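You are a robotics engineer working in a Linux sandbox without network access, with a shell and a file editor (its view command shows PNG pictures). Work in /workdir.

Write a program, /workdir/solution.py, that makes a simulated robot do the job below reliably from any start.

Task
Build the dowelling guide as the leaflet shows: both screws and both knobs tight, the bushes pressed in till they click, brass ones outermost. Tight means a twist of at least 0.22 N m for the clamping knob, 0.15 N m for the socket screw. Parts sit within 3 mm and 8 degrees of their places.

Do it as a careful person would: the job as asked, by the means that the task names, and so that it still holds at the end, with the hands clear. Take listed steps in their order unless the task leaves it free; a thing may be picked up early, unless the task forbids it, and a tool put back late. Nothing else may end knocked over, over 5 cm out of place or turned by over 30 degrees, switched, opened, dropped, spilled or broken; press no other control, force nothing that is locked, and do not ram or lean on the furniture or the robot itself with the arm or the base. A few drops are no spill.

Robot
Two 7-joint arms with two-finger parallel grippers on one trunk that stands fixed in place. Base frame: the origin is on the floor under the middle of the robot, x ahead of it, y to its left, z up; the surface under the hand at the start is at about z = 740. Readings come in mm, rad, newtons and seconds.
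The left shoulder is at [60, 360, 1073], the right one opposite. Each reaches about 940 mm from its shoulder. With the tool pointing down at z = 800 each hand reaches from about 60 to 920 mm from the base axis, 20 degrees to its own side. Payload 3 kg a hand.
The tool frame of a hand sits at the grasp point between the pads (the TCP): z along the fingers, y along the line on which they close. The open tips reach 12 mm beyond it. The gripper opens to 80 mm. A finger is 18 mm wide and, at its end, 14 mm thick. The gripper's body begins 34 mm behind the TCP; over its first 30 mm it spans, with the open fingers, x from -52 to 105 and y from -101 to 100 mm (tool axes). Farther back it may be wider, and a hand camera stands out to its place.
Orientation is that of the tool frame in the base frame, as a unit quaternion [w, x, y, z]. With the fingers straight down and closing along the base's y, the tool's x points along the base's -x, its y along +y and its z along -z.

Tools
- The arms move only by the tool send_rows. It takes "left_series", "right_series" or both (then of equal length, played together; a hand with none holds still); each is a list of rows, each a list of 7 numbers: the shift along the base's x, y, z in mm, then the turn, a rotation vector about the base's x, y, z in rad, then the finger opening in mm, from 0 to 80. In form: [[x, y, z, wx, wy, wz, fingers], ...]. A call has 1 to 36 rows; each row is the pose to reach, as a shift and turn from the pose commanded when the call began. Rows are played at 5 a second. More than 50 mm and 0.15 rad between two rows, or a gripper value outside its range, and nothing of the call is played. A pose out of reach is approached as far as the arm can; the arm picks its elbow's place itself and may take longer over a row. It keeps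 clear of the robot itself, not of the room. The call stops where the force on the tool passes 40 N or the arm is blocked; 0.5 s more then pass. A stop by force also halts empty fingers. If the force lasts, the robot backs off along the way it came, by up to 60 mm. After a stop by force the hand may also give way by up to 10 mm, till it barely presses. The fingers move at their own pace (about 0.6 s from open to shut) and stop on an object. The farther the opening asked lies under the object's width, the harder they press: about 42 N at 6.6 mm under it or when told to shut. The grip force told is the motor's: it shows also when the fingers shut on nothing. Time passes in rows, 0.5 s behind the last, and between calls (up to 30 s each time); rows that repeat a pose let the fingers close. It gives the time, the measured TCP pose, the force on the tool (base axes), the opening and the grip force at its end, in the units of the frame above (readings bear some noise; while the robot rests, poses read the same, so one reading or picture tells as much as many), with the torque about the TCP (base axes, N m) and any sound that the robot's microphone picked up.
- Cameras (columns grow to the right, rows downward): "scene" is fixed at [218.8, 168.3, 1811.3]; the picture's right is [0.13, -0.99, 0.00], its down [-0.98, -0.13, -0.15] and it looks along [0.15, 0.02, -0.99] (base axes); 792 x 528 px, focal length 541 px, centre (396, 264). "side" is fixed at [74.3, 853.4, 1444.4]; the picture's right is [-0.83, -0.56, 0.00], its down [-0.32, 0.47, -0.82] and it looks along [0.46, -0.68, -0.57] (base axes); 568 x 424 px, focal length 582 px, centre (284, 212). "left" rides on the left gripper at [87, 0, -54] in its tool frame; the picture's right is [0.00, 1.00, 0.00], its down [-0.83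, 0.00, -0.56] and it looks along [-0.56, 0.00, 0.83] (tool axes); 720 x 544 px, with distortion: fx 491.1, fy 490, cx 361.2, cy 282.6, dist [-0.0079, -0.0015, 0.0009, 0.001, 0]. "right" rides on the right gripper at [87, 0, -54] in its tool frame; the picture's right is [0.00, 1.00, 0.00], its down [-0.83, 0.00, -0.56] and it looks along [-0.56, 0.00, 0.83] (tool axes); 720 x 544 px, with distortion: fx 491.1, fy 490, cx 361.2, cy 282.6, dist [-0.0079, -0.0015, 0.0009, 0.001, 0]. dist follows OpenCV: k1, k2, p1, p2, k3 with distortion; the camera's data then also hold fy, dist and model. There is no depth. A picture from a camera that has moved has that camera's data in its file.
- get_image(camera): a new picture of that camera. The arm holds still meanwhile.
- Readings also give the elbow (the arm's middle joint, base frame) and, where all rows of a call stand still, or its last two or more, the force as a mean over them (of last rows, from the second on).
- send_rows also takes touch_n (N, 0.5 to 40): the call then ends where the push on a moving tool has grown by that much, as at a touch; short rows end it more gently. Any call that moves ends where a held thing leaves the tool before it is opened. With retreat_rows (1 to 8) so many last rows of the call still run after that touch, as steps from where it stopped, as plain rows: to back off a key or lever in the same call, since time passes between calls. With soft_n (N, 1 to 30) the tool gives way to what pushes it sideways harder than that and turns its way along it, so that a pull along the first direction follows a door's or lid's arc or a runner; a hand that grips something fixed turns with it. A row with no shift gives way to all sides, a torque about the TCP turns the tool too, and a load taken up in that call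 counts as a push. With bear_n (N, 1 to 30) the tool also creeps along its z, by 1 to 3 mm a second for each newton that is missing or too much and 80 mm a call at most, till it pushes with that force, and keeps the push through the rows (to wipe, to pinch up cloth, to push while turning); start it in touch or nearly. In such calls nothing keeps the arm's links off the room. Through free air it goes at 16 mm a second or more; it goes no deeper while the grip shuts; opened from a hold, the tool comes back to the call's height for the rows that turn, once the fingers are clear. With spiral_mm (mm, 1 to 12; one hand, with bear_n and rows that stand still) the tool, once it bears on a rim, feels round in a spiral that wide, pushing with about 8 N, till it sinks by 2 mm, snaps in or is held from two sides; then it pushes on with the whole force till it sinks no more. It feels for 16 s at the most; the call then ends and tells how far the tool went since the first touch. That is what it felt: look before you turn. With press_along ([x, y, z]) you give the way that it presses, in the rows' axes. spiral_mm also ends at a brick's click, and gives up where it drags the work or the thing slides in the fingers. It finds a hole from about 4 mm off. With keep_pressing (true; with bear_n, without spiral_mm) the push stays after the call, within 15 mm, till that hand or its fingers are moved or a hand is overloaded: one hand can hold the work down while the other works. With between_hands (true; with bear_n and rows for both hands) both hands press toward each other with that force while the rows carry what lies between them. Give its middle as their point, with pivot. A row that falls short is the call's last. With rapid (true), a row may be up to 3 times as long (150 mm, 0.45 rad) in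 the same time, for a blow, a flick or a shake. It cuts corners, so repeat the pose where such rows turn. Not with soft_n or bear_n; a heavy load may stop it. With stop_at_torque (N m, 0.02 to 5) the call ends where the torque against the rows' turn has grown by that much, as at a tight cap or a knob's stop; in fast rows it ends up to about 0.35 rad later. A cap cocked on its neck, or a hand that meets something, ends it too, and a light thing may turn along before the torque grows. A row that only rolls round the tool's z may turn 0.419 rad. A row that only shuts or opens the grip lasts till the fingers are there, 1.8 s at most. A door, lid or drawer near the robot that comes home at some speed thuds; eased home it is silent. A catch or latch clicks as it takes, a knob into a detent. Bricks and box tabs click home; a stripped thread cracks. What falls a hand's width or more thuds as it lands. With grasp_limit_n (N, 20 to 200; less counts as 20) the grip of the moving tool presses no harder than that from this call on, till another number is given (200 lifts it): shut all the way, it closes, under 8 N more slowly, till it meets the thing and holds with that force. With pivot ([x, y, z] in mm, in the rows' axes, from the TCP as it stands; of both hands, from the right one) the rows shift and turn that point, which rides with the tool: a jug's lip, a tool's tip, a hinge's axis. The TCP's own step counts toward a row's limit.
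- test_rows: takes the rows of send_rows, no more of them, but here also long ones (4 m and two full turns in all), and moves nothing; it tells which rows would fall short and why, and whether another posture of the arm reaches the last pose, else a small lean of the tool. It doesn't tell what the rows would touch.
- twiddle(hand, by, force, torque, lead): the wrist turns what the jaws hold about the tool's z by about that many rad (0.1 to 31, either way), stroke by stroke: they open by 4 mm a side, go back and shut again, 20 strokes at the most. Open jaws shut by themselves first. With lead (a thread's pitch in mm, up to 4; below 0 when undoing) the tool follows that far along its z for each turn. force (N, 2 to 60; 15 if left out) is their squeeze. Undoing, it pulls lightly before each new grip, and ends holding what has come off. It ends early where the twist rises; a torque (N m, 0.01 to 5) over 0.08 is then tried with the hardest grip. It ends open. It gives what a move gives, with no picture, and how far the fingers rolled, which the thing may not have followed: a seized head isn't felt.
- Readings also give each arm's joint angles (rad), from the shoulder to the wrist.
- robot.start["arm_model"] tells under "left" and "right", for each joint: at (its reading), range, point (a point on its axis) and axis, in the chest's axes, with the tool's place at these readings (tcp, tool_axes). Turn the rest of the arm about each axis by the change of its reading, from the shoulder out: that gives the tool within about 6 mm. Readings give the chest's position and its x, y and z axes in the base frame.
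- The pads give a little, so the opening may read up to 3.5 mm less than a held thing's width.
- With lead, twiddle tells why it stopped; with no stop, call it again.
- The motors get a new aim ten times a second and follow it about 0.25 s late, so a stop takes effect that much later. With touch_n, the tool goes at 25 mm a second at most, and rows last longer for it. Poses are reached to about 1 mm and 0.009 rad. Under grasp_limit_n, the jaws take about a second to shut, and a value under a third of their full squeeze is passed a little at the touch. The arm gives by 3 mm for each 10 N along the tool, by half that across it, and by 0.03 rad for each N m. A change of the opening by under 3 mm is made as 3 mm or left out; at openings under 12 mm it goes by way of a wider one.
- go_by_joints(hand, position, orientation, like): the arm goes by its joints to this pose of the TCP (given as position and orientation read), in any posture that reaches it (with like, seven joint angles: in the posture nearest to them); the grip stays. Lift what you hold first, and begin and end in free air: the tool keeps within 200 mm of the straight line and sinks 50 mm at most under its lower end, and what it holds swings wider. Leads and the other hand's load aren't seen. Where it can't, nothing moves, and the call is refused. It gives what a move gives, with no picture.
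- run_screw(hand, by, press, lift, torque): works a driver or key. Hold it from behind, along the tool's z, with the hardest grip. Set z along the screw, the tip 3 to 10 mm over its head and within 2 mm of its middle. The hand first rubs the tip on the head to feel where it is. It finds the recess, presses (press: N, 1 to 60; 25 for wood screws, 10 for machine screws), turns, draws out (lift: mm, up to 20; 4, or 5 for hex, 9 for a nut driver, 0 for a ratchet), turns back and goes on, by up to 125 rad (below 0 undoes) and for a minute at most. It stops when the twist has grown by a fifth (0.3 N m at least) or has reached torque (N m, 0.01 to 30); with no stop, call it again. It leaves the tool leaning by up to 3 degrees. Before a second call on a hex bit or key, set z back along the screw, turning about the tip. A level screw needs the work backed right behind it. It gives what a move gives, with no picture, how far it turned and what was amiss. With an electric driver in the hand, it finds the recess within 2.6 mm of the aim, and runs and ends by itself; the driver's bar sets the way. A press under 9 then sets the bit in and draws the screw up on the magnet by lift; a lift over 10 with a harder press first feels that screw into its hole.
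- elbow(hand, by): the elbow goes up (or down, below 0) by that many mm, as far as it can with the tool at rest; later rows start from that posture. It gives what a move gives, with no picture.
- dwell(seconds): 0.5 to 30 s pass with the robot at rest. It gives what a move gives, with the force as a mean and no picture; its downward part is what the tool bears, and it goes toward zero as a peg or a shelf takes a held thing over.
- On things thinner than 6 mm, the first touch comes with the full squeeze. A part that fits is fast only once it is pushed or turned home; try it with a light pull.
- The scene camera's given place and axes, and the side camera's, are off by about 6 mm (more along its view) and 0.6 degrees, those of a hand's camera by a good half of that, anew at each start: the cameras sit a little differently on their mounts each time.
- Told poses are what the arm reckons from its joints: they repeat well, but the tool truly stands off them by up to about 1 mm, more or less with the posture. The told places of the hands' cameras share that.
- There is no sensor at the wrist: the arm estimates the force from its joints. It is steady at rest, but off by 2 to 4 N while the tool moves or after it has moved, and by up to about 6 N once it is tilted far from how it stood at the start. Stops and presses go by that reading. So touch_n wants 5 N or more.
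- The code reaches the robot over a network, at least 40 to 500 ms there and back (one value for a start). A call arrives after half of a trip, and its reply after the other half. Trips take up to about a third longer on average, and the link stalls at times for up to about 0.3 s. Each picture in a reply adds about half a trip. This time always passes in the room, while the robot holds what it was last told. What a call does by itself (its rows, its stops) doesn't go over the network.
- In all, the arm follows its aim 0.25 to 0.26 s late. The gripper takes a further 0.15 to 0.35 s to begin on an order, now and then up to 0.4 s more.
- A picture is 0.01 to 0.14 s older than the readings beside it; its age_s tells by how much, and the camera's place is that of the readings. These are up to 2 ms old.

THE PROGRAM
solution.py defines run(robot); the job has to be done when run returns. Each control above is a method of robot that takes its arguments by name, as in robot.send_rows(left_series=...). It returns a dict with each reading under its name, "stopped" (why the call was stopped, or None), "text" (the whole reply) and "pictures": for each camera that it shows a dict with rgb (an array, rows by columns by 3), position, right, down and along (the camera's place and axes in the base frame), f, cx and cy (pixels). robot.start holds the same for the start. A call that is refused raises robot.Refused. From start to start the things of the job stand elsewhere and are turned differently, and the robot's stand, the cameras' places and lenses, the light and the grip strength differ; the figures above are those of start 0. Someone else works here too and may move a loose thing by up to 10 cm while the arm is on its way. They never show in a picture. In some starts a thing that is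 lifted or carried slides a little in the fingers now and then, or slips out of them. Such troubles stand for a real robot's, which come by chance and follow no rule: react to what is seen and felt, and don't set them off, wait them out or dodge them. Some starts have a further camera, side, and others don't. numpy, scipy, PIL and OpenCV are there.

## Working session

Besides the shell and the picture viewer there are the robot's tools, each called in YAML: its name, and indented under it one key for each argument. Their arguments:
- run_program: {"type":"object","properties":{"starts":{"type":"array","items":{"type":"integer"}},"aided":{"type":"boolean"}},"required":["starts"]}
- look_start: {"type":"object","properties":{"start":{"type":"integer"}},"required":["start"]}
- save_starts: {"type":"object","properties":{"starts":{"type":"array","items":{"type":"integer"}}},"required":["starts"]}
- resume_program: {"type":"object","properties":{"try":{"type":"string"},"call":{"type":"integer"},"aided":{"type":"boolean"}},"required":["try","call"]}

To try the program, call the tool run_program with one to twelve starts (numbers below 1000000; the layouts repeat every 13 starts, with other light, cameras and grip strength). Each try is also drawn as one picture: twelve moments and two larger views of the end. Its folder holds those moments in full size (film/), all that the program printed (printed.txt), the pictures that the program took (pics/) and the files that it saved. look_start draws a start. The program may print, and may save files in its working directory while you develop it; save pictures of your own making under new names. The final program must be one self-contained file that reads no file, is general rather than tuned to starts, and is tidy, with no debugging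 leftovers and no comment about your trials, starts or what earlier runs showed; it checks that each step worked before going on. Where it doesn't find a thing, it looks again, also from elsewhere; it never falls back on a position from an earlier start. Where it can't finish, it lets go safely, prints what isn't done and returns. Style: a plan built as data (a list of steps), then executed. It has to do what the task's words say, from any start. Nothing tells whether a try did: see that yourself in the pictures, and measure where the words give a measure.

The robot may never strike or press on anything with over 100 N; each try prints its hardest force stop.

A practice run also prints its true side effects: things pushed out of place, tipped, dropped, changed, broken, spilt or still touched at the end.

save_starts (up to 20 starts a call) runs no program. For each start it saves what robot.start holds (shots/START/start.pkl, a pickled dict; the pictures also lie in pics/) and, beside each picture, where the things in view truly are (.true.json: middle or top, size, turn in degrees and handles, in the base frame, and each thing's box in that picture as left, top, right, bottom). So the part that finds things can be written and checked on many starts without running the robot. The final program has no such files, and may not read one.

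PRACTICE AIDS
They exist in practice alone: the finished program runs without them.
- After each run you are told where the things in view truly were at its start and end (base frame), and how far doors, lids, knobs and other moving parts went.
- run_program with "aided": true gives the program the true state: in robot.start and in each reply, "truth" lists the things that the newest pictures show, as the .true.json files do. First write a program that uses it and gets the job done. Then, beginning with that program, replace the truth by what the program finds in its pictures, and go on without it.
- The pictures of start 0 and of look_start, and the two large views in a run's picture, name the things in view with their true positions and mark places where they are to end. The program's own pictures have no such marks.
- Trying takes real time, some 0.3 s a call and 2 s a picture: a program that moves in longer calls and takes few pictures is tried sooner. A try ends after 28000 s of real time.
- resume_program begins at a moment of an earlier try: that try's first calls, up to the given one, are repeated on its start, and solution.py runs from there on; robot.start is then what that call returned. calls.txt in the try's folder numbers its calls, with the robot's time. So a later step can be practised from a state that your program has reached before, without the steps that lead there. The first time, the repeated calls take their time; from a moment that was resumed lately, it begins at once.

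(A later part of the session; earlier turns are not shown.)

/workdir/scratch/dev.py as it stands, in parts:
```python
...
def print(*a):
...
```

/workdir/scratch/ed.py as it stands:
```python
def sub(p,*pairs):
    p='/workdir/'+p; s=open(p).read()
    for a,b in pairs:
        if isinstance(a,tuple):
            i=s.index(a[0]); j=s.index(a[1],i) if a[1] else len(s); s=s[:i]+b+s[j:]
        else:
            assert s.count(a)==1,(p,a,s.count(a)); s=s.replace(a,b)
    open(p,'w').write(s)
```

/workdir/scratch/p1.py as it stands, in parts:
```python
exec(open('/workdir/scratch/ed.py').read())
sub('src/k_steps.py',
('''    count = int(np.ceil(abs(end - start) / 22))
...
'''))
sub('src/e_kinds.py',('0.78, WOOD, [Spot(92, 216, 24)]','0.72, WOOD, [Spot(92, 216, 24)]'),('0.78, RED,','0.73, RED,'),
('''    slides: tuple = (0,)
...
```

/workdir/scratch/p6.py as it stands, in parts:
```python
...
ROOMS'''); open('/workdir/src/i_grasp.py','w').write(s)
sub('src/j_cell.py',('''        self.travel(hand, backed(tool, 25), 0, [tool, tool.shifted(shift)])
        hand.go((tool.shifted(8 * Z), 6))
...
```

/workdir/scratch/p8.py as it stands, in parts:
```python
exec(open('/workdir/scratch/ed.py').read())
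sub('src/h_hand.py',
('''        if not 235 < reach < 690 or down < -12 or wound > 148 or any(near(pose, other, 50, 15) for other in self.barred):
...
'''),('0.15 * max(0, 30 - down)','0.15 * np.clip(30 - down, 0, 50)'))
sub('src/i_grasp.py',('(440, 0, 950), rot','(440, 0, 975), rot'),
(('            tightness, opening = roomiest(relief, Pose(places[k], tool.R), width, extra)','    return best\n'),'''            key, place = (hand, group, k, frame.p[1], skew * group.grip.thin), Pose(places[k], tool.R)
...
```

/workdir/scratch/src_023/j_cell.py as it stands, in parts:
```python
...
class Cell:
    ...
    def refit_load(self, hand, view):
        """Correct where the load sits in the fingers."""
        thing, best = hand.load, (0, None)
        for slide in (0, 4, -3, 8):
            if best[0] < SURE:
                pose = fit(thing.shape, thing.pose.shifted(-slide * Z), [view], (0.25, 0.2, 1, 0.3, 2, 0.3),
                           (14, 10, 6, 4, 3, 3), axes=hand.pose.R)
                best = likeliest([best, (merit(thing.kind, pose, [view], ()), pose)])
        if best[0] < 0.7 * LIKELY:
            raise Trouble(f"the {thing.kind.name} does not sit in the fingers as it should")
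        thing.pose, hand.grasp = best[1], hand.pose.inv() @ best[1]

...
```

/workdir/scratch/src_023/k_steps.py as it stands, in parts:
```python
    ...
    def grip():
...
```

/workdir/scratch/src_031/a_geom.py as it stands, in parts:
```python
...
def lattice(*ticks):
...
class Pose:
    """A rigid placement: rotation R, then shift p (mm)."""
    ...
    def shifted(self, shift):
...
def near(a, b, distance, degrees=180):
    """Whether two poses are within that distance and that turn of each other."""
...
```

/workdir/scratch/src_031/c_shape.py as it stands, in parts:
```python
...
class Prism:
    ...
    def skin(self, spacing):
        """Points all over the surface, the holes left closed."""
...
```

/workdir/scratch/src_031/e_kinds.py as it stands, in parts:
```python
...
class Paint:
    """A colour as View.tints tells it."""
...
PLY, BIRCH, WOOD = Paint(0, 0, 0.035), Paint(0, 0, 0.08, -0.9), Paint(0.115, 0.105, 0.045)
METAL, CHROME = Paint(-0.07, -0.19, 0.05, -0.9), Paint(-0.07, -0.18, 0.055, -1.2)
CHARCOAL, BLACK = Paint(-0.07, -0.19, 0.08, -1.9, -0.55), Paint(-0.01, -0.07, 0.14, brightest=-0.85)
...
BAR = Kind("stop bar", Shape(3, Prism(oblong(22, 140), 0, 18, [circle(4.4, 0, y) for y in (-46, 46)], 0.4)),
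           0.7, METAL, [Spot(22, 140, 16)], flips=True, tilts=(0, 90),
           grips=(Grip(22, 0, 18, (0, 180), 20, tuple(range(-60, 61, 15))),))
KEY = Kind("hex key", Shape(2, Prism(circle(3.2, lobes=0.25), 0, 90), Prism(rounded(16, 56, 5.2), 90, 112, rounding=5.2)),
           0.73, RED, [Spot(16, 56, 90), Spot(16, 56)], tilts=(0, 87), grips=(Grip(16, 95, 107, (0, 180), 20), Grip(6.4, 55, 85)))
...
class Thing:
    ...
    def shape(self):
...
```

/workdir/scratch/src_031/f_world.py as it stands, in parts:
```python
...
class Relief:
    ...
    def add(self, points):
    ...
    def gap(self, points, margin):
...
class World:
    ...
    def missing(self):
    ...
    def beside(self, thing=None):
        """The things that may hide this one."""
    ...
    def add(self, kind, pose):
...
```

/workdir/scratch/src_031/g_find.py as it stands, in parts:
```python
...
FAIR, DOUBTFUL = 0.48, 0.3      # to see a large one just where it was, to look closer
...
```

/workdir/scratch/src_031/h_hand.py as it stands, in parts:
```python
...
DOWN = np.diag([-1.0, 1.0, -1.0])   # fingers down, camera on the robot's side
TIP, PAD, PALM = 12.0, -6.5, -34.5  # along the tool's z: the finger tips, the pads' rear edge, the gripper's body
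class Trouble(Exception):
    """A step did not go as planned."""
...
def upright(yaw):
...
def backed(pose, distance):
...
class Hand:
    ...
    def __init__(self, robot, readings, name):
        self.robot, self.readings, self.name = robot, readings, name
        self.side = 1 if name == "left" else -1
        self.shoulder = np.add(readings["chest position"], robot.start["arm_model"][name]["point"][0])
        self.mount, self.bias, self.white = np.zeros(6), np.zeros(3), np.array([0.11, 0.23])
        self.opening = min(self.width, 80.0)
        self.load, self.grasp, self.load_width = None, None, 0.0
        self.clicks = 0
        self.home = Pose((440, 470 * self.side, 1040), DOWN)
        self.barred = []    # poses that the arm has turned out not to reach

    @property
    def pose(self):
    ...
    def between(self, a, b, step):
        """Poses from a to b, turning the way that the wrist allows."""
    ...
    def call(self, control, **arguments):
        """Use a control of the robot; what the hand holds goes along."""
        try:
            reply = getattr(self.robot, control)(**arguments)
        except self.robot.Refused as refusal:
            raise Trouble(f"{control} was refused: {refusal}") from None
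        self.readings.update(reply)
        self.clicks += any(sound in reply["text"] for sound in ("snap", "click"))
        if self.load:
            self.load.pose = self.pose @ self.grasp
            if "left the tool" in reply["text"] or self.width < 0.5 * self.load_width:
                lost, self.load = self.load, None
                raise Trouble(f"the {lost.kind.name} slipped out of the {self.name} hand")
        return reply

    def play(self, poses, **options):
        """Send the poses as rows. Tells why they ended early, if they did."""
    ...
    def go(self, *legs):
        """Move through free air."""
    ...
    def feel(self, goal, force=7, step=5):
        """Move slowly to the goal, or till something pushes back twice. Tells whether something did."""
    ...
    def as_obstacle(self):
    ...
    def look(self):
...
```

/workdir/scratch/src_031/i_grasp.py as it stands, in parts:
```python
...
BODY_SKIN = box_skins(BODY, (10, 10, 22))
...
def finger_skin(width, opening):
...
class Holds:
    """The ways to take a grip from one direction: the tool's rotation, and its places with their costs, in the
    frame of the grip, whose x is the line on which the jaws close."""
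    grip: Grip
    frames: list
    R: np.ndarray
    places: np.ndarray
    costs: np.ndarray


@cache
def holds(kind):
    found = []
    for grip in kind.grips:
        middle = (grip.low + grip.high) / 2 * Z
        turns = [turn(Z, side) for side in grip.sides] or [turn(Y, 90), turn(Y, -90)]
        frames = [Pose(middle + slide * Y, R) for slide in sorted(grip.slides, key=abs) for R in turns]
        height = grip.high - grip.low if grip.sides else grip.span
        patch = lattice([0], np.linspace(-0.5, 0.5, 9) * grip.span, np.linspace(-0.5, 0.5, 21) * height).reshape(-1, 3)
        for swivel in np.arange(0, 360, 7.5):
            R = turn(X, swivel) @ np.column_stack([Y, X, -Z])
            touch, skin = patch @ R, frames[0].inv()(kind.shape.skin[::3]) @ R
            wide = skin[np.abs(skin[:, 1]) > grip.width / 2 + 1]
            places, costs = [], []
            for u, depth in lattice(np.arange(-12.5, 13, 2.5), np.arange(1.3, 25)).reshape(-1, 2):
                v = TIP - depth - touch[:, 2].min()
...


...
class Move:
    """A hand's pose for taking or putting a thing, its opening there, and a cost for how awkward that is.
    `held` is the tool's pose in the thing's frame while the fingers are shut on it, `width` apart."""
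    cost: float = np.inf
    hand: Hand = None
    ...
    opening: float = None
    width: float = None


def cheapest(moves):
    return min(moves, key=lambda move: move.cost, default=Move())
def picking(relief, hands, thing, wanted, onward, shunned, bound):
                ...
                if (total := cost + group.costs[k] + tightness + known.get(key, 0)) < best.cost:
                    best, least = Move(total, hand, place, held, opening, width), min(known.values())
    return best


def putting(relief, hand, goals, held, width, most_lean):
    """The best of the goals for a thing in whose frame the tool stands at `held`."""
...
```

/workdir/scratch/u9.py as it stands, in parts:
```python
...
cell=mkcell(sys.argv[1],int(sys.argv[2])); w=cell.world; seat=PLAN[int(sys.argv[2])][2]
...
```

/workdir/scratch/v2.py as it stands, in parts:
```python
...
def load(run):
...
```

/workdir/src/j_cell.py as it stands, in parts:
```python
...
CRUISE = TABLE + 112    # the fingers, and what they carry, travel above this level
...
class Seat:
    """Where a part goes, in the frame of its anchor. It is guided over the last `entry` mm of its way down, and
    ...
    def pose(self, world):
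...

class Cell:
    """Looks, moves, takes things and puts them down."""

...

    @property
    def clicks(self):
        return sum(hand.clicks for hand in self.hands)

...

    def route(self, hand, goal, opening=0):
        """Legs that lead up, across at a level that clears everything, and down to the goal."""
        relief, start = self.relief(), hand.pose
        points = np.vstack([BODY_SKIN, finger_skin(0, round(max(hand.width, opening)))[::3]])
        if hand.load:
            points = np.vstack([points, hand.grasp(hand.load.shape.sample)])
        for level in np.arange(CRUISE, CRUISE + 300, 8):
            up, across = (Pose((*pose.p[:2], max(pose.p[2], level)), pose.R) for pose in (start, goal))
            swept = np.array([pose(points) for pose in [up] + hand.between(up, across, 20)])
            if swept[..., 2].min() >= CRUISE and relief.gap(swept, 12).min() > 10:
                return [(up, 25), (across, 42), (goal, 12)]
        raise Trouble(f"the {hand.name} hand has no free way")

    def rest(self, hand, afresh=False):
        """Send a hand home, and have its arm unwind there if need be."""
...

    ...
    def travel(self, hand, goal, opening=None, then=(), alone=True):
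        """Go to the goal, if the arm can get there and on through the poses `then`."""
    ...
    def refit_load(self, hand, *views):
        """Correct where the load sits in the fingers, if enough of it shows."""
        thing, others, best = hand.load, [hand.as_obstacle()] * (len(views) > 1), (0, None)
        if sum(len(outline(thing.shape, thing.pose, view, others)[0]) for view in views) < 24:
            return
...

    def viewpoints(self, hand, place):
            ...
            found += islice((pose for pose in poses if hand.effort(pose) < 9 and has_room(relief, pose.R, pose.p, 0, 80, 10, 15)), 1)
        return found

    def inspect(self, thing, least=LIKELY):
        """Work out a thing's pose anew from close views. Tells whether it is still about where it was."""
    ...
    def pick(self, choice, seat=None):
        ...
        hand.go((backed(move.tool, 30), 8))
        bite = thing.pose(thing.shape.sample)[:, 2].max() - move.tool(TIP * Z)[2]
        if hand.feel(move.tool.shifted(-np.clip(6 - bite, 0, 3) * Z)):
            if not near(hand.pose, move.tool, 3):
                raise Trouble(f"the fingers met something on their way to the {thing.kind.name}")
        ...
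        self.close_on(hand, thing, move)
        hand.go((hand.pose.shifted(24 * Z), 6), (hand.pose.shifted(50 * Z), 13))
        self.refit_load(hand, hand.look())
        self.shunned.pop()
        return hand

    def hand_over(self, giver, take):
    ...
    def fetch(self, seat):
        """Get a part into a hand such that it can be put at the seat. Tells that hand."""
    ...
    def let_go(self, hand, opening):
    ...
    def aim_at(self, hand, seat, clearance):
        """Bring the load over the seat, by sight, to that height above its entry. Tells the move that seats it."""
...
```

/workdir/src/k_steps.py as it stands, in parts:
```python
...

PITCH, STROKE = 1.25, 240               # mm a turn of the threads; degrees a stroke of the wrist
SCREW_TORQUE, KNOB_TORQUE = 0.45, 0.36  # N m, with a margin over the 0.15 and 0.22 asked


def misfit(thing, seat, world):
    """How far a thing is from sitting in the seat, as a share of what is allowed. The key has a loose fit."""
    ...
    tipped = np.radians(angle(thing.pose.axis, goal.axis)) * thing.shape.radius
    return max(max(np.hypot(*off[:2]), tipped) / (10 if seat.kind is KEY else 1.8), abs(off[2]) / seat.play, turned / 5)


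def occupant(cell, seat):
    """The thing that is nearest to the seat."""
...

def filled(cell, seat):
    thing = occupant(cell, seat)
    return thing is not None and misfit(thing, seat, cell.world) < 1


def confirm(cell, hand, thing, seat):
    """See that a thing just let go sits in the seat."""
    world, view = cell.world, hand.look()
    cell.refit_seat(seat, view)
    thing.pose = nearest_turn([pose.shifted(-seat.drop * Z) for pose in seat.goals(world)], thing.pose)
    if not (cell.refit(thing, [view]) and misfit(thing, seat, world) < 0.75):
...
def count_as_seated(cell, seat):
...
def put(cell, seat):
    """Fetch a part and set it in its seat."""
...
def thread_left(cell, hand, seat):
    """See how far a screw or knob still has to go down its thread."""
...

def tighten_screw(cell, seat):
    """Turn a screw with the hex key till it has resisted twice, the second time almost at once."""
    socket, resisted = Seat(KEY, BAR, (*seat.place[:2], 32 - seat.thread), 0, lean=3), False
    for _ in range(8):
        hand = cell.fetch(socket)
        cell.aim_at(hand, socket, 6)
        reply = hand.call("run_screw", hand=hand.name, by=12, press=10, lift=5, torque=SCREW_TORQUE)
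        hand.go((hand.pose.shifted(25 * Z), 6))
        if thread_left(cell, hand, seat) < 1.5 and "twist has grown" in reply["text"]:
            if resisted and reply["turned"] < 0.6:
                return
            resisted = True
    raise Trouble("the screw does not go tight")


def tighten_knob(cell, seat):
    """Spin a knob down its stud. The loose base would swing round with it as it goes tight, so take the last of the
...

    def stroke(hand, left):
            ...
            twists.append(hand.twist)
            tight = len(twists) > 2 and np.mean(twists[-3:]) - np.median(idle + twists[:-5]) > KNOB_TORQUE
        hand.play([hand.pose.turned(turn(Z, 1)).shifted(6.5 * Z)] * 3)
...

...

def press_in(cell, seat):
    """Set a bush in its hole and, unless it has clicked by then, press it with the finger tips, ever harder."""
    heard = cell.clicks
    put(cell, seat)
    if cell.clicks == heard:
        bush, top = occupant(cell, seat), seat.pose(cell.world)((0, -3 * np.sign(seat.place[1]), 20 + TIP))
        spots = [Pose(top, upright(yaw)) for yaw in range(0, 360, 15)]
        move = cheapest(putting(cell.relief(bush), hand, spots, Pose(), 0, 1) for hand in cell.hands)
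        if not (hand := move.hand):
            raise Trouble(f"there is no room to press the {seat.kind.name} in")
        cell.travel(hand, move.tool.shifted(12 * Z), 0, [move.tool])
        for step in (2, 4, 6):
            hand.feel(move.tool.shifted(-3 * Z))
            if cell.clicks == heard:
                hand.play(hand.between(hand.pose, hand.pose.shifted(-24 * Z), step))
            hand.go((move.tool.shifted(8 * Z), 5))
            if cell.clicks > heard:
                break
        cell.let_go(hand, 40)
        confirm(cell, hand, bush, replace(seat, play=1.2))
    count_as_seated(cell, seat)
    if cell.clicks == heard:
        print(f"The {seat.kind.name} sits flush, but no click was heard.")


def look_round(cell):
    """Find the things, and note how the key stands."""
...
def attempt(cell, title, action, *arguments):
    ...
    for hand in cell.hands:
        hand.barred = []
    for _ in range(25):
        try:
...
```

```bash
cd /workdir; cp -r src scratch/src_032; cat > /tmp/e2.py <<'EOF'
exec(open('/workdir/scratch/ed.py').read())
sub('src/e_kinds.py',('METAL, CHROME = Paint(-0.07, -0.19, 0.05, -0.9), Paint(-0.07, -0.18, 0.055, -1.2)','METAL, CHROME = Paint(-0.085, -0.21, 0.06, -0.9), Paint(-0.09, -0.22, 0.07, -1.2)'))
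sub('src/i_grasp.py',
('''    """The ways to take a grip from one direction: the tool's rotation, and its places with their costs, in the
    frame of the grip, whose x is the line on which the jaws close."""''','''    """The ways to take a grip from one direction: the tool's rotation and its places, in the frame of the grip, whose
    x is the line on which the jaws close. Each place has a cost, and a way by which the fingers had better sink."""'''),
('''    costs: np.ndarray

''','''    costs: np.ndarray
    sinks: np.ndarray

'''),
(('            places, costs = [], []','    return found'),'''            options = []
            for u, depth in lattice(np.arange(-12.5, 13, 2.5), np.arange(1.3, 25)).reshape(-1, 2):
                v = TIP - depth - touch[:, 2].min()
                x, z = touch[:, 0] + u, touch[:, 2] + v
                on = (np.abs(x) <= 9) & (z >= PAD) & (z <= TIP)
                free = v + min(wide[np.abs(wide[:, 0] + u) < 10.8, 2].min(initial=99) - TIP - 1.5,
                               skin[np.abs(skin[:, 0] + u) < 30, 2].min() - PALM - 4)
                if on.mean() >= 0.14 and free >= 0:
                    bite, spare = TIP - z[on].mean(), skin[:, 2].max() + v - TIP
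                    cost = (8 * (1 - on.mean()) + 0.4 * abs(x[on].mean()) + 0.1 * abs(u) + 0.8 * max(0, 3 - spare)
                            + 1.5 * max(0, 5 - bite) + 4 * max(0, 3 - bite) + 0.1 * abs(bite - 8))
                    options.append((-R @ (u, 0, v), cost, np.clip(5 - bite, 0, free)))
            if options:
                found.append(Holds(grip, frames, R, *map(np.array, zip(*sorted(options, key=lambda option: option[1])))))
'''),
('''    `held` is the tool's pose in the thing's frame while the fingers are shut on it, `width` apart."""''',
'''    `held` is the tool's pose in the thing's frame while the fingers are shut on it, `width` apart.
    In taking, they go `sink` mm further if the ground lets them."""'''),
('''    width: float = None

''','''    width: float = None
    sink: float = 0.0

'''),
('Move(total, hand, place, held, opening, width), min','Move(total, hand, place, held, opening, width, group.sinks[k]), min'))
sub('src/j_cell.py',
(('    def route(self','    def rest(self'),'''    def route(self, hand, goal, opening=0):
        """Legs that lead up, across at a level that clears everything, and down to the goal."""
        relief, start = self.relief(), hand.pose
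        for level in np.arange(CRUISE, CRUISE + 300, 8):
            up, across = (Pose((*pose.p[:2], max(pose.p[2], level)), pose.R) for pose in (start, goal))
            points = swept(hand, up, across, opening)
            if points[..., 2].min() >= CRUISE and relief.gap(points, 12).min() > 10:
                return [(up, 25), (across, 42), (goal, 12)]
        raise Trouble(f"the {hand.name} hand has no free way")

'''),
('''class Cell:
''','''def swept(hand, start, end, opening=0):
    """The points that a hand and its load pass through between two poses."""
    points = np.vstack([BODY_SKIN, finger_skin(0, round(max(hand.width, opening)))[::3]])
    if hand.load:
        points = np.vstack([points, hand.grasp(hand.load.shape.sample)])
    return np.array([pose(points) for pose in [start] + hand.between(start, end, 16)])


class Cell:
'''),
('''        thing, others, best = hand.load, [hand.as_obstacle()] * (len(views) > 1), (0, None)
''','''        thing, best = hand.load, (0, None)
        others = self.world.beside(thing) + [hand.as_obstacle()] * (len(views) > 1)
'''),
('''        bite = thing.pose(thing.shape.sample)[:, 2].max() - move.tool(TIP * Z)[2]
        if hand.feel(move.tool.shifted(-np.clip(6 - bite, 0, 3) * Z)):
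            if not near(hand.pose, move.tool, 3):''','''        if hand.feel(backed(move.tool, -move.sink)):
            if not near(hand.pose, backed(move.tool, -move.sink / 2), 3 + move.sink / 2):'''),
('''        hand.go((hand.pose.shifted(24 * Z), 6), (hand.pose.shifted(50 * Z), 13))
        self.refit_load(hand, hand.look())
        self.shunned.pop()
        return hand
''','''        self.lift(hand)
        self.refit_load(hand, hand.look())
        self.shunned.pop()
        return hand

    def lift(self, hand):
        """Raise the load and, where there is room, bring it in from the table's edge, over which it could be lost."""
        relief, clear = self.relief(), hand.pose.shifted(24 * Z)
        inward = np.clip(self.centre[0] - 90 - clear.p[0], 0, 70)
        *goals, straight = (clear.shifted(26 * Z + share * inward * X) for share in (1, 0.5, 0))
        goal = next((goal for goal in goals if relief.gap(swept(hand, clear, goal), 8).min() > 4), straight)
        hand.go((clear, 6), (goal, 13))
'''))
sub('src/k_steps.py',
('''    return max(max(np.hypot(*off[:2]), tipped) / (10 if seat.kind is KEY else 1.8), abs(off[2]) / seat.play, turned / 5)''',
'''    aside = max(np.hypot(*off[:2]), tipped)
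    return max(aside / (10 if seat.kind is KEY else 1.8), off[2] / seat.play, -off[2] / 3, turned / 5)'''),
('''def filled(cell, seat):
    thing = occupant(cell, seat)
    return thing is not None and misfit(thing, seat, cell.world) < 1
''','''def filled(cell, seat):
    """Whether a part sits in the seat already. If one of its kind has been lost sight of, look there."""
    world = cell.world
    if seat.kind in world.missing():
        guess = Thing(seat.kind, seat.pose(world))
        if cell.inspect(guess, FAIR) and misfit(guess, seat, world) < 1 and guess.pose.p[2] > seat.pose(world).p[2] - 3:
            world.add(seat.kind, guess.pose)
    thing = occupant(cell, seat)
    return thing is not None and misfit(thing, seat, world) < 1
'''),
(('def tighten_screw','def tighten_knob'),'''def tighten_screw(cell, seat):
    """Turn a screw tight with the hex key. If it resists before it has turned at all, try a second time."""
    socket, resisted = Seat(KEY, BAR, (*seat.place[:2], 32 - seat.thread), 0, lean=3), False
    for _ in range(6):
        hand = cell.fetch(socket)
        cell.aim_at(hand, socket, 6)
        reply = hand.call("run_screw", hand=hand.name, by=12, press=10, lift=5, torque=SCREW_TORQUE)
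        hand.go((hand.pose.shifted(25 * Z), 6))
        if thread_left(cell, hand, seat) < 1.5 and "twist has grown" in reply["text"]:
            if resisted or reply["turned"] > 0.25:
                return
            resisted = True
    raise Trouble("the screw does not go tight")


'''),
('''            tight = len(twists) > 2 and np.mean(twists[-3:]) - np.median(idle + twists[:-5]) > KNOB_TORQUE''',
'''            zero = np.median(idle + twists[:-5])
            tight = any(np.mean(twists[-count:]) - zero > least for count, least in KNOB_TORQUES if len(twists) >= count)'''),
('''PITCH, STROKE = 1.25, 240               # mm a turn of the threads; degrees a stroke of the wrist
SCREW_TORQUE, KNOB_TORQUE = 0.45, 0.36  # N m, with a margin over the 0.15 and 0.22 asked
''','''PITCH, STROKE = 1.25, 240   # mm a turn of the threads; degrees a stroke of the wrist
SCREW_TORQUE = 0.45         # N m, with a margin over the 0.15 asked
KNOB_TORQUES = ((2, 0.5), (3, 0.36), (5, 0.3))  # a mean of so many noisy readings over so many N m proves the 0.22 asked
'''),
(('def press_in','def look_round'),'''def press_in(cell, seat):
    """Set a bush in its hole and, unless it has clicked by then, press it with the finger tips, ever harder."""
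    put(cell, seat)
    if not cell.clicked:
        top = seat.pose(cell.world)((0, -3 * np.sign(seat.place[1]), 20 + TIP))
        bush, spots = occupant(cell, seat), [Pose(top, upright(yaw)) for yaw in range(0, 360, 15)]
        move = cheapest(putting(cell.relief(bush), hand, spots, Pose(), 0, 1) for hand in cell.hands)
        if not (hand := move.hand):
            raise Trouble(f"there is no room to press the {seat.kind.name} in")
        cell.travel(hand, move.tool.shifted(12 * Z), 0, [move.tool])
        for step in (2, 4, 6):
            hand.feel(move.tool.shifted(-3 * Z))
            if not cell.clicked:
                hand.play(hand.between(hand.pose, hand.pose.shifted(-24 * Z), step))
            hand.go((move.tool.shifted(8 * Z), 5))
            if cell.clicked:
                break
        cell.let_go(hand, 40)
        confirm(cell, hand, bush, seat if cell.clicked else replace(seat, play=1.2))
    count_as_seated(cell, seat)
    if not cell.clicked:
        print(f"The {seat.kind.name} sits flush, but no click was heard.")


'''),
('''        hand.barred = []
''','''        hand.barred, hand.clicked = [], False
'''))
sub('src/j_cell.py',('''    def clicks(self):
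        return sum(hand.clicks for hand in self.hands)''','''    def clicked(self):
        return any(hand.clicked for hand in self.hands)'''))
sub('src/h_hand.py',('''        self.clicks = 0
        self.home = Pose((440, 470 * self.side, 1040), DOWN)
        self.barred = []    # poses that the arm has turned out not to reach
''','''        self.home = Pose((440, 470 * self.side, 1040), DOWN)
        self.barred = []        # poses that the arm has turned out not to reach in this step
        self.clicked = False    # whether a click was heard in this step
'''),('self.clicks += any(','self.clicked |= any('))
sub('src/k_steps.py',(' and guess.pose.p[2] > seat.pose(world).p[2] - 3:',':'))
EOF
python3 /tmp/e2.py; scratch/mk.sh 'LIMIT=7000; TROUBLES=7'; grep -h "heard:" runs/03[12]*/trace.txt | grep -o "heard: [a-z ,]*" | sort | uniq -c; for s in 78 79 80 82 83 84 85; do awk '/^STEP/{s=$2} /heard: (snap|click)/{printf "%s ", s}' runs/032_start$s/trace.txt; echo; done; timeout 300 python3 scratch/u9.py 032_start85 2 2>&1 | head
```

```text
     37 heard: snap
      2 heard: thud
18 19 20 21 
18 19 20 21 
18 19 
18 19 20 21 
18 19 20 21 
18 19 20 21 
18 19 20 21 
socket screw  [603.9 -46.5 756.9] yaw -69.5 tilt 82.9  cost  75.7 left  lean 8 yaw -71 held[ 0.  12.  13.6] psi 83 w 8 o 17
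     drag right [608. -50. 777.] lean 0 yaw 150 [28. 48.  0.] cost  46.0 left  lean 0 yaw -71 held[ 0.   9.1 13.2] psi 83 w 8 o 20
socket screw  [670.9  62.6 745.9] yaw 112.2 tilt 90.2  cost  82.5 left  lean 0 yaw 16 held[ 0.  10.7 18. ] psi 90 w 13 o 21
     drag left [683.  65. 764.] lean 0 yaw -45 [  0. 100.   0.] cost  81.7 left  lean 0 yaw 16 held[ 0.  10.7 18. ] psi 90 w 13 o 21
```

```bash
cd /workdir; cat > /tmp/e3.py <<'EOF'
exec(open('/workdir/scratch/ed.py').read())
sub('src/i_grasp.py',('''+ 4 * max(0, 3 - bite) + 0.1 * abs(bite - 8))''','''+ 4 * max(0, 3 - bite) + 25 * (bite < 1.5 and not grip.thin)
                            + 0.1 * abs(bite - 8))'''))
EOF
python3 /tmp/e3.py; scratch/mk.sh 'LIMIT=7000; TROUBLES=7'; timeout 300 python3 scratch/u9.py 032_start85 2 2>&1 | head;  timeout 200 python3 scratch/u9.py 032_start81 2 2>&1 | head
```

```text
socket screw  [603.9 -46.5 756.9] yaw -69.5 tilt 82.9  cost 108.1 left  lean 7 yaw -71 held[ 0.   8.7 23. ] psi 90 w 13 o 18
     drag right [608. -50. 777.] lean 0 yaw 150 [28. 48.  0.] cost  46.0 left  lean 0 yaw -71 held[ 0.   9.1 13.2] psi 83 w 8 o 20
socket screw  [670.9  62.6 745.9] yaw 112.2 tilt 90.2  cost  98.5 left  lean 8 yaw 16 held[ 0.  10.7 24.4] psi 83 w 13 o 21
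     drag left [683.  65. 764.] lean 0 yaw -45 [  0. 100.   0.] cost  93.4 left  lean 8 yaw 16 held[ 0.   9.7 31.8] psi 83 w 13 o 25
socket screw  [642.9 145.3 744.3] yaw -49.6 tilt 82.9  cost 106.4 right lean 36 yaw 152 held[ 2.9 10.7 30.3] psi 120 w 13 o 33
     drag left [649. 138. 764.] lean 0 yaw -15 [ -5. -28.   0.] cost 101.3 right lean 29 yaw 150 held[ 2.7  9.9 29.2] psi 112 w 13 o 33
socket screw  [261.7 142.8 747.9] yaw 124.2 tilt 82.2  cost 100.6 right lean 21 yaw 122 held[ 2.9 10.8 27.2] psi 67 w 13 o 18
     drag right [254. 154. 768.] lean 0 yaw 120 [ -0. -55.   0.] cost 100.5 left  lean 17 yaw -55 held[ 2.5  9.4 35.5] psi 90 w 13 o 21
```

run_program:
  starts: [86,87,88,89,90,91,93,94]
  aided: true

```text
start 86: the program ran to its end; ended at 1406 s after 828 calls; force stops 4, the hardest at 45 N; side effects: none; picture: runs/033_start86/film.png
truly, at the start (base frame, mm): dowelling guide base middle [581.0, -85.0, 788.0], turned -90.0 degrees; aluminium stop bar middle [700.0, -84.0, 761.0], turned -96.0 degrees; blue guide plate middle [482.0, -85.0, 757.0], turned -90.0 degrees; spacer block middle [507.0, 56.0, 763.0], turned 14.0 degrees; wide washer middle [592.0, 100.0, 767.0], turned -90.0 degrees; spacer block middle [410.0, -176.0, 763.0], turned -175.0 degrees; wide washer middle [648.0, 100.0, 767.0], turned -90.0 degrees; clamping knob middle [530.0, 117.0, 765.0], turned -89.0 degrees; socket screw middle [651.0, 47.0, 757.0], turned 24.0 degrees; clamping knob middle [411.0, -45.0, 765.0], turned -76.0 degrees; socket screw middle [452.0, -293.0, 757.0], turned 98.0 degrees; brass bush middle [428.0, 123.0, 762.0], turned -27.0 degrees; steel bush middle [655.0, -63.0, 762.0], turned -103.0 degrees; steel bush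 middle [384.0, -302.0, 762.0], turned 133.0 degrees; brass bush middle [361.0, -145.0, 753.0], turned -83.0 degrees; t-handle hex key middle [682.0, -275.0, 810.0], turned -90.0 degrees
truly, at the end (base frame, mm): dowelling guide base middle [585.0, -83.0, 788.0], turned -92.0 degrees; aluminium stop bar middle [613.0, -84.0, 784.0], turned -92.0 degrees; blue guide plate middle [565.0, -82.0, 805.0], turned -92.0 degrees; spacer block middle [568.0, 4.0, 789.0], turned -2.0 degrees; wide washer middle [568.0, 4.0, 811.0], turned 35.0 degrees; spacer block middle [563.0, -168.0, 789.0], turned 179.0 degrees; wide washer middle [563.0, -168.0, 811.0], turned -163.0 degrees; clamping knob middle [568.0, 3.0, 825.0], turned 142.0 degrees; socket screw middle [614.0, -38.0, 785.0], turned -160.0 degrees; clamping knob middle [563.0, -169.0, 825.0], turned -155.0 degrees; socket screw middle [612.0, -130.0, 785.0], turned -96.0 degrees; brass bush middle [567.0, -29.0, 811.0], turned -23.0 degrees; steel bush middle [565.0, -100.0, 810.0], turned -41.0 degrees; steel bush middle [566.0, -64.0, 810.0], turned 158.0 degrees; brass bush middle [564.0, -136.0, 810.0], turned -71.0 degrees; caddy middle [542.0, -451.0, 755.0], turned -90.0 degrees
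press a brass bush in: the brass bush does not sit in its place
The dowelling guide is built.
last step 23 calls 828 sim 1405.4 real 2462 cpu 84

start 87: the program ran to its end; ended at 1244 s after 775 calls; force stops 4, the hardest at 45 N; side effects: none; picture: runs/033_start87/film.png
truly, at the start (base frame, mm): dowelling guide base middle [581.0, -35.0, 788.0], turned -90.0 degrees; aluminium stop bar middle [675.0, -35.0, 761.0], turned -90.0 degrees; blue guide plate middle [482.0, -35.0, 757.0], turned -90.0 degrees; spacer block middle [418.0, 78.0, 763.0], turned 122.0 degrees; wide washer middle [592.0, 150.0, 767.0], turned -90.0 degrees; spacer block middle [409.0, -234.0, 763.0], turned -174.0 degrees; wide washer middle [648.0, 150.0, 767.0], turned -90.0 degrees; clamping knob middle [519.0, 116.0, 765.0], turned -163.0 degrees; socket screw middle [594.0, -271.0, 757.0], turned -124.0 degrees; clamping knob middle [411.0, -8.0, 765.0], turned -41.0 degrees; socket screw middle [481.0, -243.0, 757.0], turned 33.0 degrees; brass bush middle [697.0, 63.0, 762.0], turned -21.0 degrees; steel bush middle [647.0, 101.0, 762.0], turned 150.0 degrees; steel bush middle [436.0, -169.0, 762.0], turned -126.0 degrees; brass bush middle [763.0, -90.0, 750.0], turned 158.0 degrees; t-handle hex key middle [682.0, -225.0, 810.0], turned -90.0 degrees
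truly, at the end (base frame, mm): dowelling guide base middle [585.0, -37.0, 788.0], turned -91.0 degrees; aluminium stop bar middle [613.0, -37.0, 784.0], turned -91.0 degrees; blue guide plate middle [565.0, -36.0, 805.0], turned -91.0 degrees; spacer block middle [567.0, 50.0, 789.0], turned 89.0 degrees; wide washer middle [566.0, 49.0, 811.0], turned 119.0 degrees; spacer block middle [564.0, -122.0, 789.0], turned 178.0 degrees; wide washer middle [563.0, -123.0, 811.0], turned 138.0 degrees; clamping knob middle [566.0, 50.0, 825.0], turned 153.0 degrees; socket screw middle [612.0, -83.0, 785.0], turned 86.0 degrees; clamping knob middle [564.0, -122.0, 825.0], turned -93.0 degrees; socket screw middle [614.0, 9.0, 785.0], turned -112.0 degrees; brass bush middle [566.0, 18.0, 810.0], turned -23.0 degrees; steel bush middle [565.0, -18.0, 810.0], turned -175.0 degrees; steel bush middle [564.0, -54.0, 810.0], turned -98.0 degrees; brass bush middle [564.0, -90.0, 810.0], turned -41.0 degrees; cork rubbing block middle [472.0, 373.0, 758.0], turned -82.0 degrees
The dowelling guide is built.
last step 23 calls 775 sim 1244.1 real 2117 cpu 75

start 88: the program ran to its end; ended at 2402 s after 1673 calls; force stops 0; side effects: none; picture: runs/033_start88/film.png
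truly, at the start (base frame, mm): 
truly, at the end (base frame, mm): dowelling guide base middle [531.0, 15.0, 788.0], turned -90.0 degrees; aluminium stop bar middle [628.0, 80.0, 770.0], turned -25.0 degrees; blue guide plate middle [432.0, 15.0, 757.0], turned -90.0 degrees; spacer block middle [480.0, 173.0, 763.0], turned -2.0 degrees; wide washer middle [542.0, 200.0, 767.0], turned -90.0 degrees; spacer block middle [392.0, -189.0, 763.0], turned -66.0 degrees; wide washer middle [598.0, 200.0, 767.0], turned -90.0 degrees; clamping knob middle [367.0, 115.0, 765.0], turned 139.0 degrees; socket screw middle [534.0, -222.0, 757.0], turned -137.0 degrees; clamping knob middle [306.0, 2.0, 756.0], turned 43.0 degrees; socket screw middle [489.0, -210.0, 757.0], turned -75.0 degrees; brass bush middle [290.0, 253.0, 750.0], turned -29.0 degrees; steel bush middle [372.0, -118.0, 762.0], turned 153.0 degrees; steel bush middle [417.0, -120.0, 762.0], turned -154.0 degrees; brass bush middle [696.0, 41.0, 749.0], turned -77.0 degrees; small oil bottle middle [346.0, 331.0, 781.0], turned -90.0 degrees
lay the stop bar in the recess: the stop bar slipped out of the right hand
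lay the stop bar in the recess: not to be found: stop bar
lay the stop bar in the recess: not to be found: stop bar
lay the stop bar in the recess: not to be found: stop bar
lay the stop bar in the recess: not to be found: stop bar
lay the stop bar in the recess: not to be found: stop bar
lay the stop bar in the recess: not to be found: stop bar
last step 1 calls 1673 sim 2401.4 real 2017 cpu 313

start 89: the program ran to its end; ended at 1781 s after 995 calls; force stops 3, the hardest at 45 N; side effects: none; picture: runs/033_start89/film.png
truly, at the start (base frame, mm): dowelling guide base middle [481.0, 65.0, 788.0], turned -90.0 degrees; aluminium stop bar middle [590.0, 47.0, 761.0], turned 70.0 degrees; blue guide plate middle [382.0, 65.0, 757.0], turned -90.0 degrees; spacer block middle [252.0, 50.0, 754.0], turned -141.0 degrees; wide washer middle [492.0, 250.0, 767.0], turned -90.0 degrees; spacer block middle [261.0, -65.0, 758.0], turned -62.0 degrees; wide washer middle [548.0, 250.0, 767.0], turned -90.0 degrees; clamping knob middle [346.0, 297.0, 765.0], turned 134.0 degrees; socket screw middle [565.0, -55.0, 757.0], turned -51.0 degrees; clamping knob middle [305.0, -157.0, 765.0], turned -31.0 degrees; socket screw middle [250.0, -125.0, 747.0], turned 148.0 degrees; brass bush middle [569.0, 207.0, 762.0], turned 21.0 degrees; steel bush middle [513.0, 202.0, 762.0], turned 28.0 degrees; steel bush middle [383.0, -115.0, 762.0], turned -98.0 degrees; brass bush middle [262.0, 327.0, 749.0], turned 7.0 degrees; t-handle hex key middle [582.0, -125.0, 810.0], turned -90.0 degrees
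truly, at the end (base frame, mm): dowelling guide base middle [486.0, 64.0, 788.0], turned -91.0 degrees; aluminium stop bar middle [514.0, 64.0, 784.0], turned 89.0 degrees; blue guide plate middle [467.0, 65.0, 805.0], turned -91.0 degrees; spacer block middle [468.0, 151.0, 789.0], turned -1.0 degrees; wide washer middle [468.0, 151.0, 811.0], turned 155.0 degrees; spacer block middle [465.0, -21.0, 789.0], turned -91.0 degrees; wide washer middle [465.0, -21.0, 811.0], turned 152.0 degrees; clamping knob middle [468.0, 151.0, 825.0], turned 143.0 degrees; socket screw middle [513.0, 18.0, 785.0], turned 83.0 degrees; clamping knob middle [465.0, -21.0, 825.0], turned 28.0 degrees; socket screw middle [515.0, 110.0, 785.0], turned -84.0 degrees; brass bush middle [466.0, 11.0, 810.0], turned 33.0 degrees; steel bush middle [467.0, 83.0, 810.0], turned 145.0 degrees; steel bush middle [466.0, 47.0, 810.0], turned -58.0 degrees; brass bush middle [468.0, 119.0, 810.0], turned -159.0 degrees; cork rubbing block middle [372.0, 473.0, 758.0], turned -82.0 degrees
set a knob on its stud: the knob is no longer where it was
press a steel bush in: the steel bush slipped out of the left hand
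The dowelling guide is built.
last step 23 calls 995 sim 1781.2 real 2769 cpu 305

start 90: the program ran to its end; ended at 1394 s after 841 calls; force stops 4, the hardest at 46 N; side effects: none; picture: runs/033_start90/film.png
truly, at the start (base frame, mm): dowelling guide base middle [581.0, -85.0, 788.0], turned -90.0 degrees; aluminium stop bar middle [675.0, -85.0, 761.0], turned -90.0 degrees; blue guide plate middle [482.0, -85.0, 757.0], turned -90.0 degrees; spacer block middle [384.0, 49.0, 763.0], turned 113.0 degrees; wide washer middle [592.0, 100.0, 767.0], turned -90.0 degrees; spacer block middle [408.0, -279.0, 763.0], turned -110.0 degrees; wide washer middle [648.0, 100.0, 767.0], turned -90.0 degrees; clamping knob middle [475.0, 157.0, 765.0], turned -124.0 degrees; socket screw middle [370.0, -162.0, 753.0], turned 165.0 degrees; clamping knob middle [492.0, -303.0, 765.0], turned -86.0 degrees; socket screw middle [436.0, -141.0, 757.0], turned -131.0 degrees; brass bush middle [392.0, -88.0, 762.0], turned 0.0 degrees; steel bush middle [674.0, -183.0, 762.0], turned -124.0 degrees; steel bush middle [356.0, -281.0, 753.0], turned -103.0 degrees; brass bush middle [430.0, 30.0, 762.0], turned -21.0 degrees; t-handle hex key middle [682.0, -275.0, 810.0], turned -90.0 degrees
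truly, at the end (base frame, mm): dowelling guide base middle [582.0, -84.0, 788.0], turned -92.0 degrees; aluminium stop bar middle [609.0, -84.0, 784.0], turned -92.0 degrees; blue guide plate middle [561.0, -83.0, 805.0], turned -92.0 degrees; spacer block middle [564.0, 3.0, 789.0], turned 179.0 degrees; wide washer middle [564.0, 3.0, 811.0], turned -165.0 degrees; spacer block middle [559.0, -168.0, 789.0], turned -92.0 degrees; wide washer middle [559.0, -169.0, 811.0], turned 169.0 degrees; clamping knob middle [564.0, 3.0, 825.0], turned -149.0 degrees; socket screw middle [608.0, -130.0, 785.0], turned -70.0 degrees; clamping knob middle [559.0, -169.0, 825.0], turned -45.0 degrees; socket screw middle [611.0, -39.0, 785.0], turned 83.0 degrees; brass bush middle [560.0, -137.0, 810.0], turned 3.0 degrees; steel bush middle [561.0, -101.0, 810.0], turned 161.0 degrees; steel bush middle [562.0, -65.0, 810.0], turned -23.0 degrees; brass bush middle [563.0, -29.0, 810.0], turned -20.0 degrees; caddy middle [542.0, -451.0, 755.0], turned -90.0 degrees
set a socket screw in the bar: the socket screw slipped out of the left hand
The dowelling guide is built.
last step 23 calls 841 sim 1393.9 real 2298 cpu 120

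start 91: the program ran to its end; ended at 1379 s after 859 calls; force stops 3, the hardest at 43 N; side effects: none; picture: runs/033_start91/film.png
truly, at the start (base frame, mm): dowelling guide base middle [481.0, 115.0, 788.0], turned -90.0 degrees; aluminium stop bar middle [576.0, 126.0, 761.0], turned -86.0 degrees; blue guide plate middle [382.0, 115.0, 757.0], turned -90.0 degrees; spacer block middle [345.0, 270.0, 763.0], turned -128.0 degrees; wide washer middle [492.0, 300.0, 767.0], turned -90.0 degrees; spacer block middle [620.0, -22.0, 754.0], turned 90.0 degrees; wide washer middle [548.0, 300.0, 767.0], turned -90.0 degrees; clamping knob middle [423.0, 313.0, 765.0], turned 9.0 degrees; socket screw middle [627.0, 123.0, 746.0], turned 168.0 degrees; clamping knob middle [286.0, 197.0, 765.0], turned -164.0 degrees; socket screw middle [332.0, -100.0, 757.0], turned -105.0 degrees; brass bush middle [265.0, 75.0, 753.0], turned -3.0 degrees; steel bush middle [263.0, -12.0, 753.0], turned 12.0 degrees; steel bush middle [530.0, 249.0, 762.0], turned 71.0 degrees; brass bush middle [324.0, -6.0, 762.0], turned -56.0 degrees; t-handle hex key middle [582.0, -75.0, 810.0], turned -90.0 degrees
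truly, at the end (base frame, mm): dowelling guide base middle [475.0, 119.0, 788.0], turned -91.0 degrees; aluminium stop bar middle [503.0, 118.0, 784.0], turned -91.0 degrees; blue guide plate middle [455.0, 119.0, 805.0], turned -91.0 degrees; spacer block middle [456.0, 205.0, 789.0], turned 179.0 degrees; wide washer middle [456.0, 205.0, 811.0], turned -165.0 degrees; spacer block middle [454.0, 33.0, 789.0], turned -91.0 degrees; wide washer middle [454.0, 33.0, 811.0], turned 179.0 degrees; clamping knob middle [456.0, 205.0, 825.0], turned -23.0 degrees; socket screw middle [503.0, 164.0, 785.0], turned -124.0 degrees; clamping knob middle [454.0, 33.0, 825.0], turned -89.0 degrees; socket screw middle [502.0, 72.0, 785.0], turned -123.0 degrees; brass bush middle [456.0, 173.0, 810.0], turned -24.0 degrees; steel bush middle [455.0, 101.0, 810.0], turned 9.0 degrees; steel bush middle [455.0, 137.0, 810.0], turned 124.0 degrees; brass bush middle [454.0, 65.0, 810.0], turned -104.0 degrees; pale filler stick middle [366.0, 457.0, 765.0], turned 90.0 degrees
put a spacer on its stud: the spacer does not sit in its place
set a knob on its stud: the knob is no longer where it was
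The dowelling guide is built.
last step 23 calls 859 sim 1379.1 real 2194 cpu 126

start 93: the program ran to its end; ended at 1616 s after 852 calls; force stops 3, the hardest at 45 N; side effects: none; picture: runs/033_start93/film.png
truly, at the start (base frame, mm): dowelling guide base middle [581.0, -85.0, 788.0], turned -90.0 degrees; aluminium stop bar middle [675.0, -85.0, 761.0], turned -90.0 degrees; blue guide plate middle [482.0, -85.0, 757.0], turned -90.0 degrees; spacer block middle [717.0, 129.0, 758.0], turned -151.0 degrees; wide washer middle [592.0, 100.0, 767.0], turned -90.0 degrees; spacer block middle [359.0, -296.0, 754.0], turned 177.0 degrees; wide washer middle [648.0, 100.0, 767.0], turned -90.0 degrees; clamping knob middle [471.0, 154.0, 765.0], turned -150.0 degrees; socket screw middle [489.0, -217.0, 757.0], turned -173.0 degrees; clamping knob middle [340.0, -142.0, 759.0], turned -93.0 degrees; socket screw middle [567.0, 62.0, 757.0], turned 61.0 degrees; brass bush middle [496.0, 82.0, 762.0], turned 37.0 degrees; steel bush middle [425.0, 87.0, 762.0], turned -16.0 degrees; steel bush middle [435.0, -195.0, 762.0], turned 89.0 degrees; brass bush middle [603.0, 50.0, 762.0], turned -112.0 degrees; t-handle hex key middle [682.0, -275.0, 810.0], turned -90.0 degrees
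truly, at the end (base frame, mm): dowelling guide base middle [585.0, -84.0, 788.0], turned -91.0 degrees; aluminium stop bar middle [613.0, -85.0, 784.0], turned -91.0 degrees; blue guide plate middle [565.0, -84.0, 805.0], turned -91.0 degrees; spacer block middle [567.0, 2.0, 789.0], turned -91.0 degrees; wide washer middle [566.0, 2.0, 811.0], turned -172.0 degrees; spacer block middle [564.0, -170.0, 789.0], turned -91.0 degrees; wide washer middle [564.0, -170.0, 811.0], turned -146.0 degrees; clamping knob middle [567.0, 2.0, 825.0], turned -159.0 degrees; socket screw middle [613.0, -131.0, 785.0], turned -128.0 degrees; clamping knob middle [564.0, -170.0, 825.0], turned -150.0 degrees; socket screw middle [614.0, -39.0, 785.0], turned 23.0 degrees; brass bush middle [564.0, -138.0, 810.0], turned 33.0 degrees; steel bush middle [565.0, -66.0, 810.0], turned 8.0 degrees; steel bush middle [565.0, -102.0, 810.0], turned 142.0 degrees; brass bush middle [566.0, -30.0, 810.0], turned -113.0 degrees; caddy middle [542.0, -451.0, 755.0], turned -90.0 degrees
set a socket screw in the bar: the socket screw slipped out of the right hand
The dowelling guide is built.
last step 23 calls 852 sim 1616.0 real 2594 cpu 152

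start 94: the program ran to its end; ended at 1927 s after 1111 calls; force stops 4, the hardest at 46 N; side effects: none; picture: runs/033_start94/film.png
truly, at the start (base frame, mm): dowelling guide base middle [481.0, 115.0, 788.0], turned -90.0 degrees; aluminium stop bar middle [575.0, 115.0, 761.0], turned -90.0 degrees; blue guide plate middle [382.0, 115.0, 757.0], turned -90.0 degrees; spacer block middle [269.0, 324.0, 761.0], turned 65.0 degrees; wide washer middle [492.0, 300.0, 767.0], turned -90.0 degrees; spacer block middle [310.0, -50.0, 763.0], turned -85.0 degrees; wide washer middle [548.0, 300.0, 767.0], turned -90.0 degrees; clamping knob middle [365.0, 260.0, 765.0], turned 93.0 degrees; socket screw middle [643.0, 145.0, 745.0], turned 52.0 degrees; clamping knob middle [646.0, -1.0, 755.0], turned -103.0 degrees; socket screw middle [262.0, 143.0, 748.0], turned -55.0 degrees; brass bush middle [581.0, 230.0, 762.0], turned -57.0 degrees; steel bush middle [265.0, -58.0, 753.0], turned 126.0 degrees; steel bush middle [239.0, 10.0, 750.0], turned 15.0 degrees; brass bush middle [263.0, 184.0, 753.0], turned -29.0 degrees; t-handle hex key middle [582.0, -75.0, 810.0], turned -90.0 degrees
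truly, at the end (base frame, mm): dowelling guide base middle [494.0, 107.0, 788.0], turned -101.0 degrees; aluminium stop bar middle [521.0, 102.0, 784.0], turned -101.0 degrees; blue guide plate middle [474.0, 111.0, 805.0], turned -101.0 degrees; spacer block middle [490.0, 195.0, 789.0], turned -10.0 degrees; wide washer middle [490.0, 195.0, 811.0], turned -145.0 degrees; spacer block middle [458.0, 26.0, 789.0], turned -11.0 degrees; wide washer middle [458.0, 26.0, 811.0], turned -104.0 degrees; clamping knob middle [490.0, 195.0, 825.0], turned 71.0 degrees; socket screw middle [513.0, 57.0, 785.0], turned 25.0 degrees; clamping knob middle [458.0, 26.0, 825.0], turned -15.0 degrees; socket screw middle [530.0, 147.0, 785.0], turned 13.0 degrees; brass bush middle [464.0, 58.0, 810.0], turned -66.0 degrees; steel bush middle [477.0, 129.0, 810.0], turned 131.0 degrees; steel bush middle [471.0, 93.0, 810.0], turned 101.0 degrees; brass bush middle [484.0, 164.0, 810.0], turned -81.0 degrees; pale filler stick middle [366.0, 457.0, 765.0], turned 90.0 degrees
tighten a knob: the knob is not to be seen in its place
press a brass bush in: the brass bush is no longer where it was
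The dowelling guide is built.
last step 23 calls 1111 sim 1926.7 real 2711 cpu 263
```

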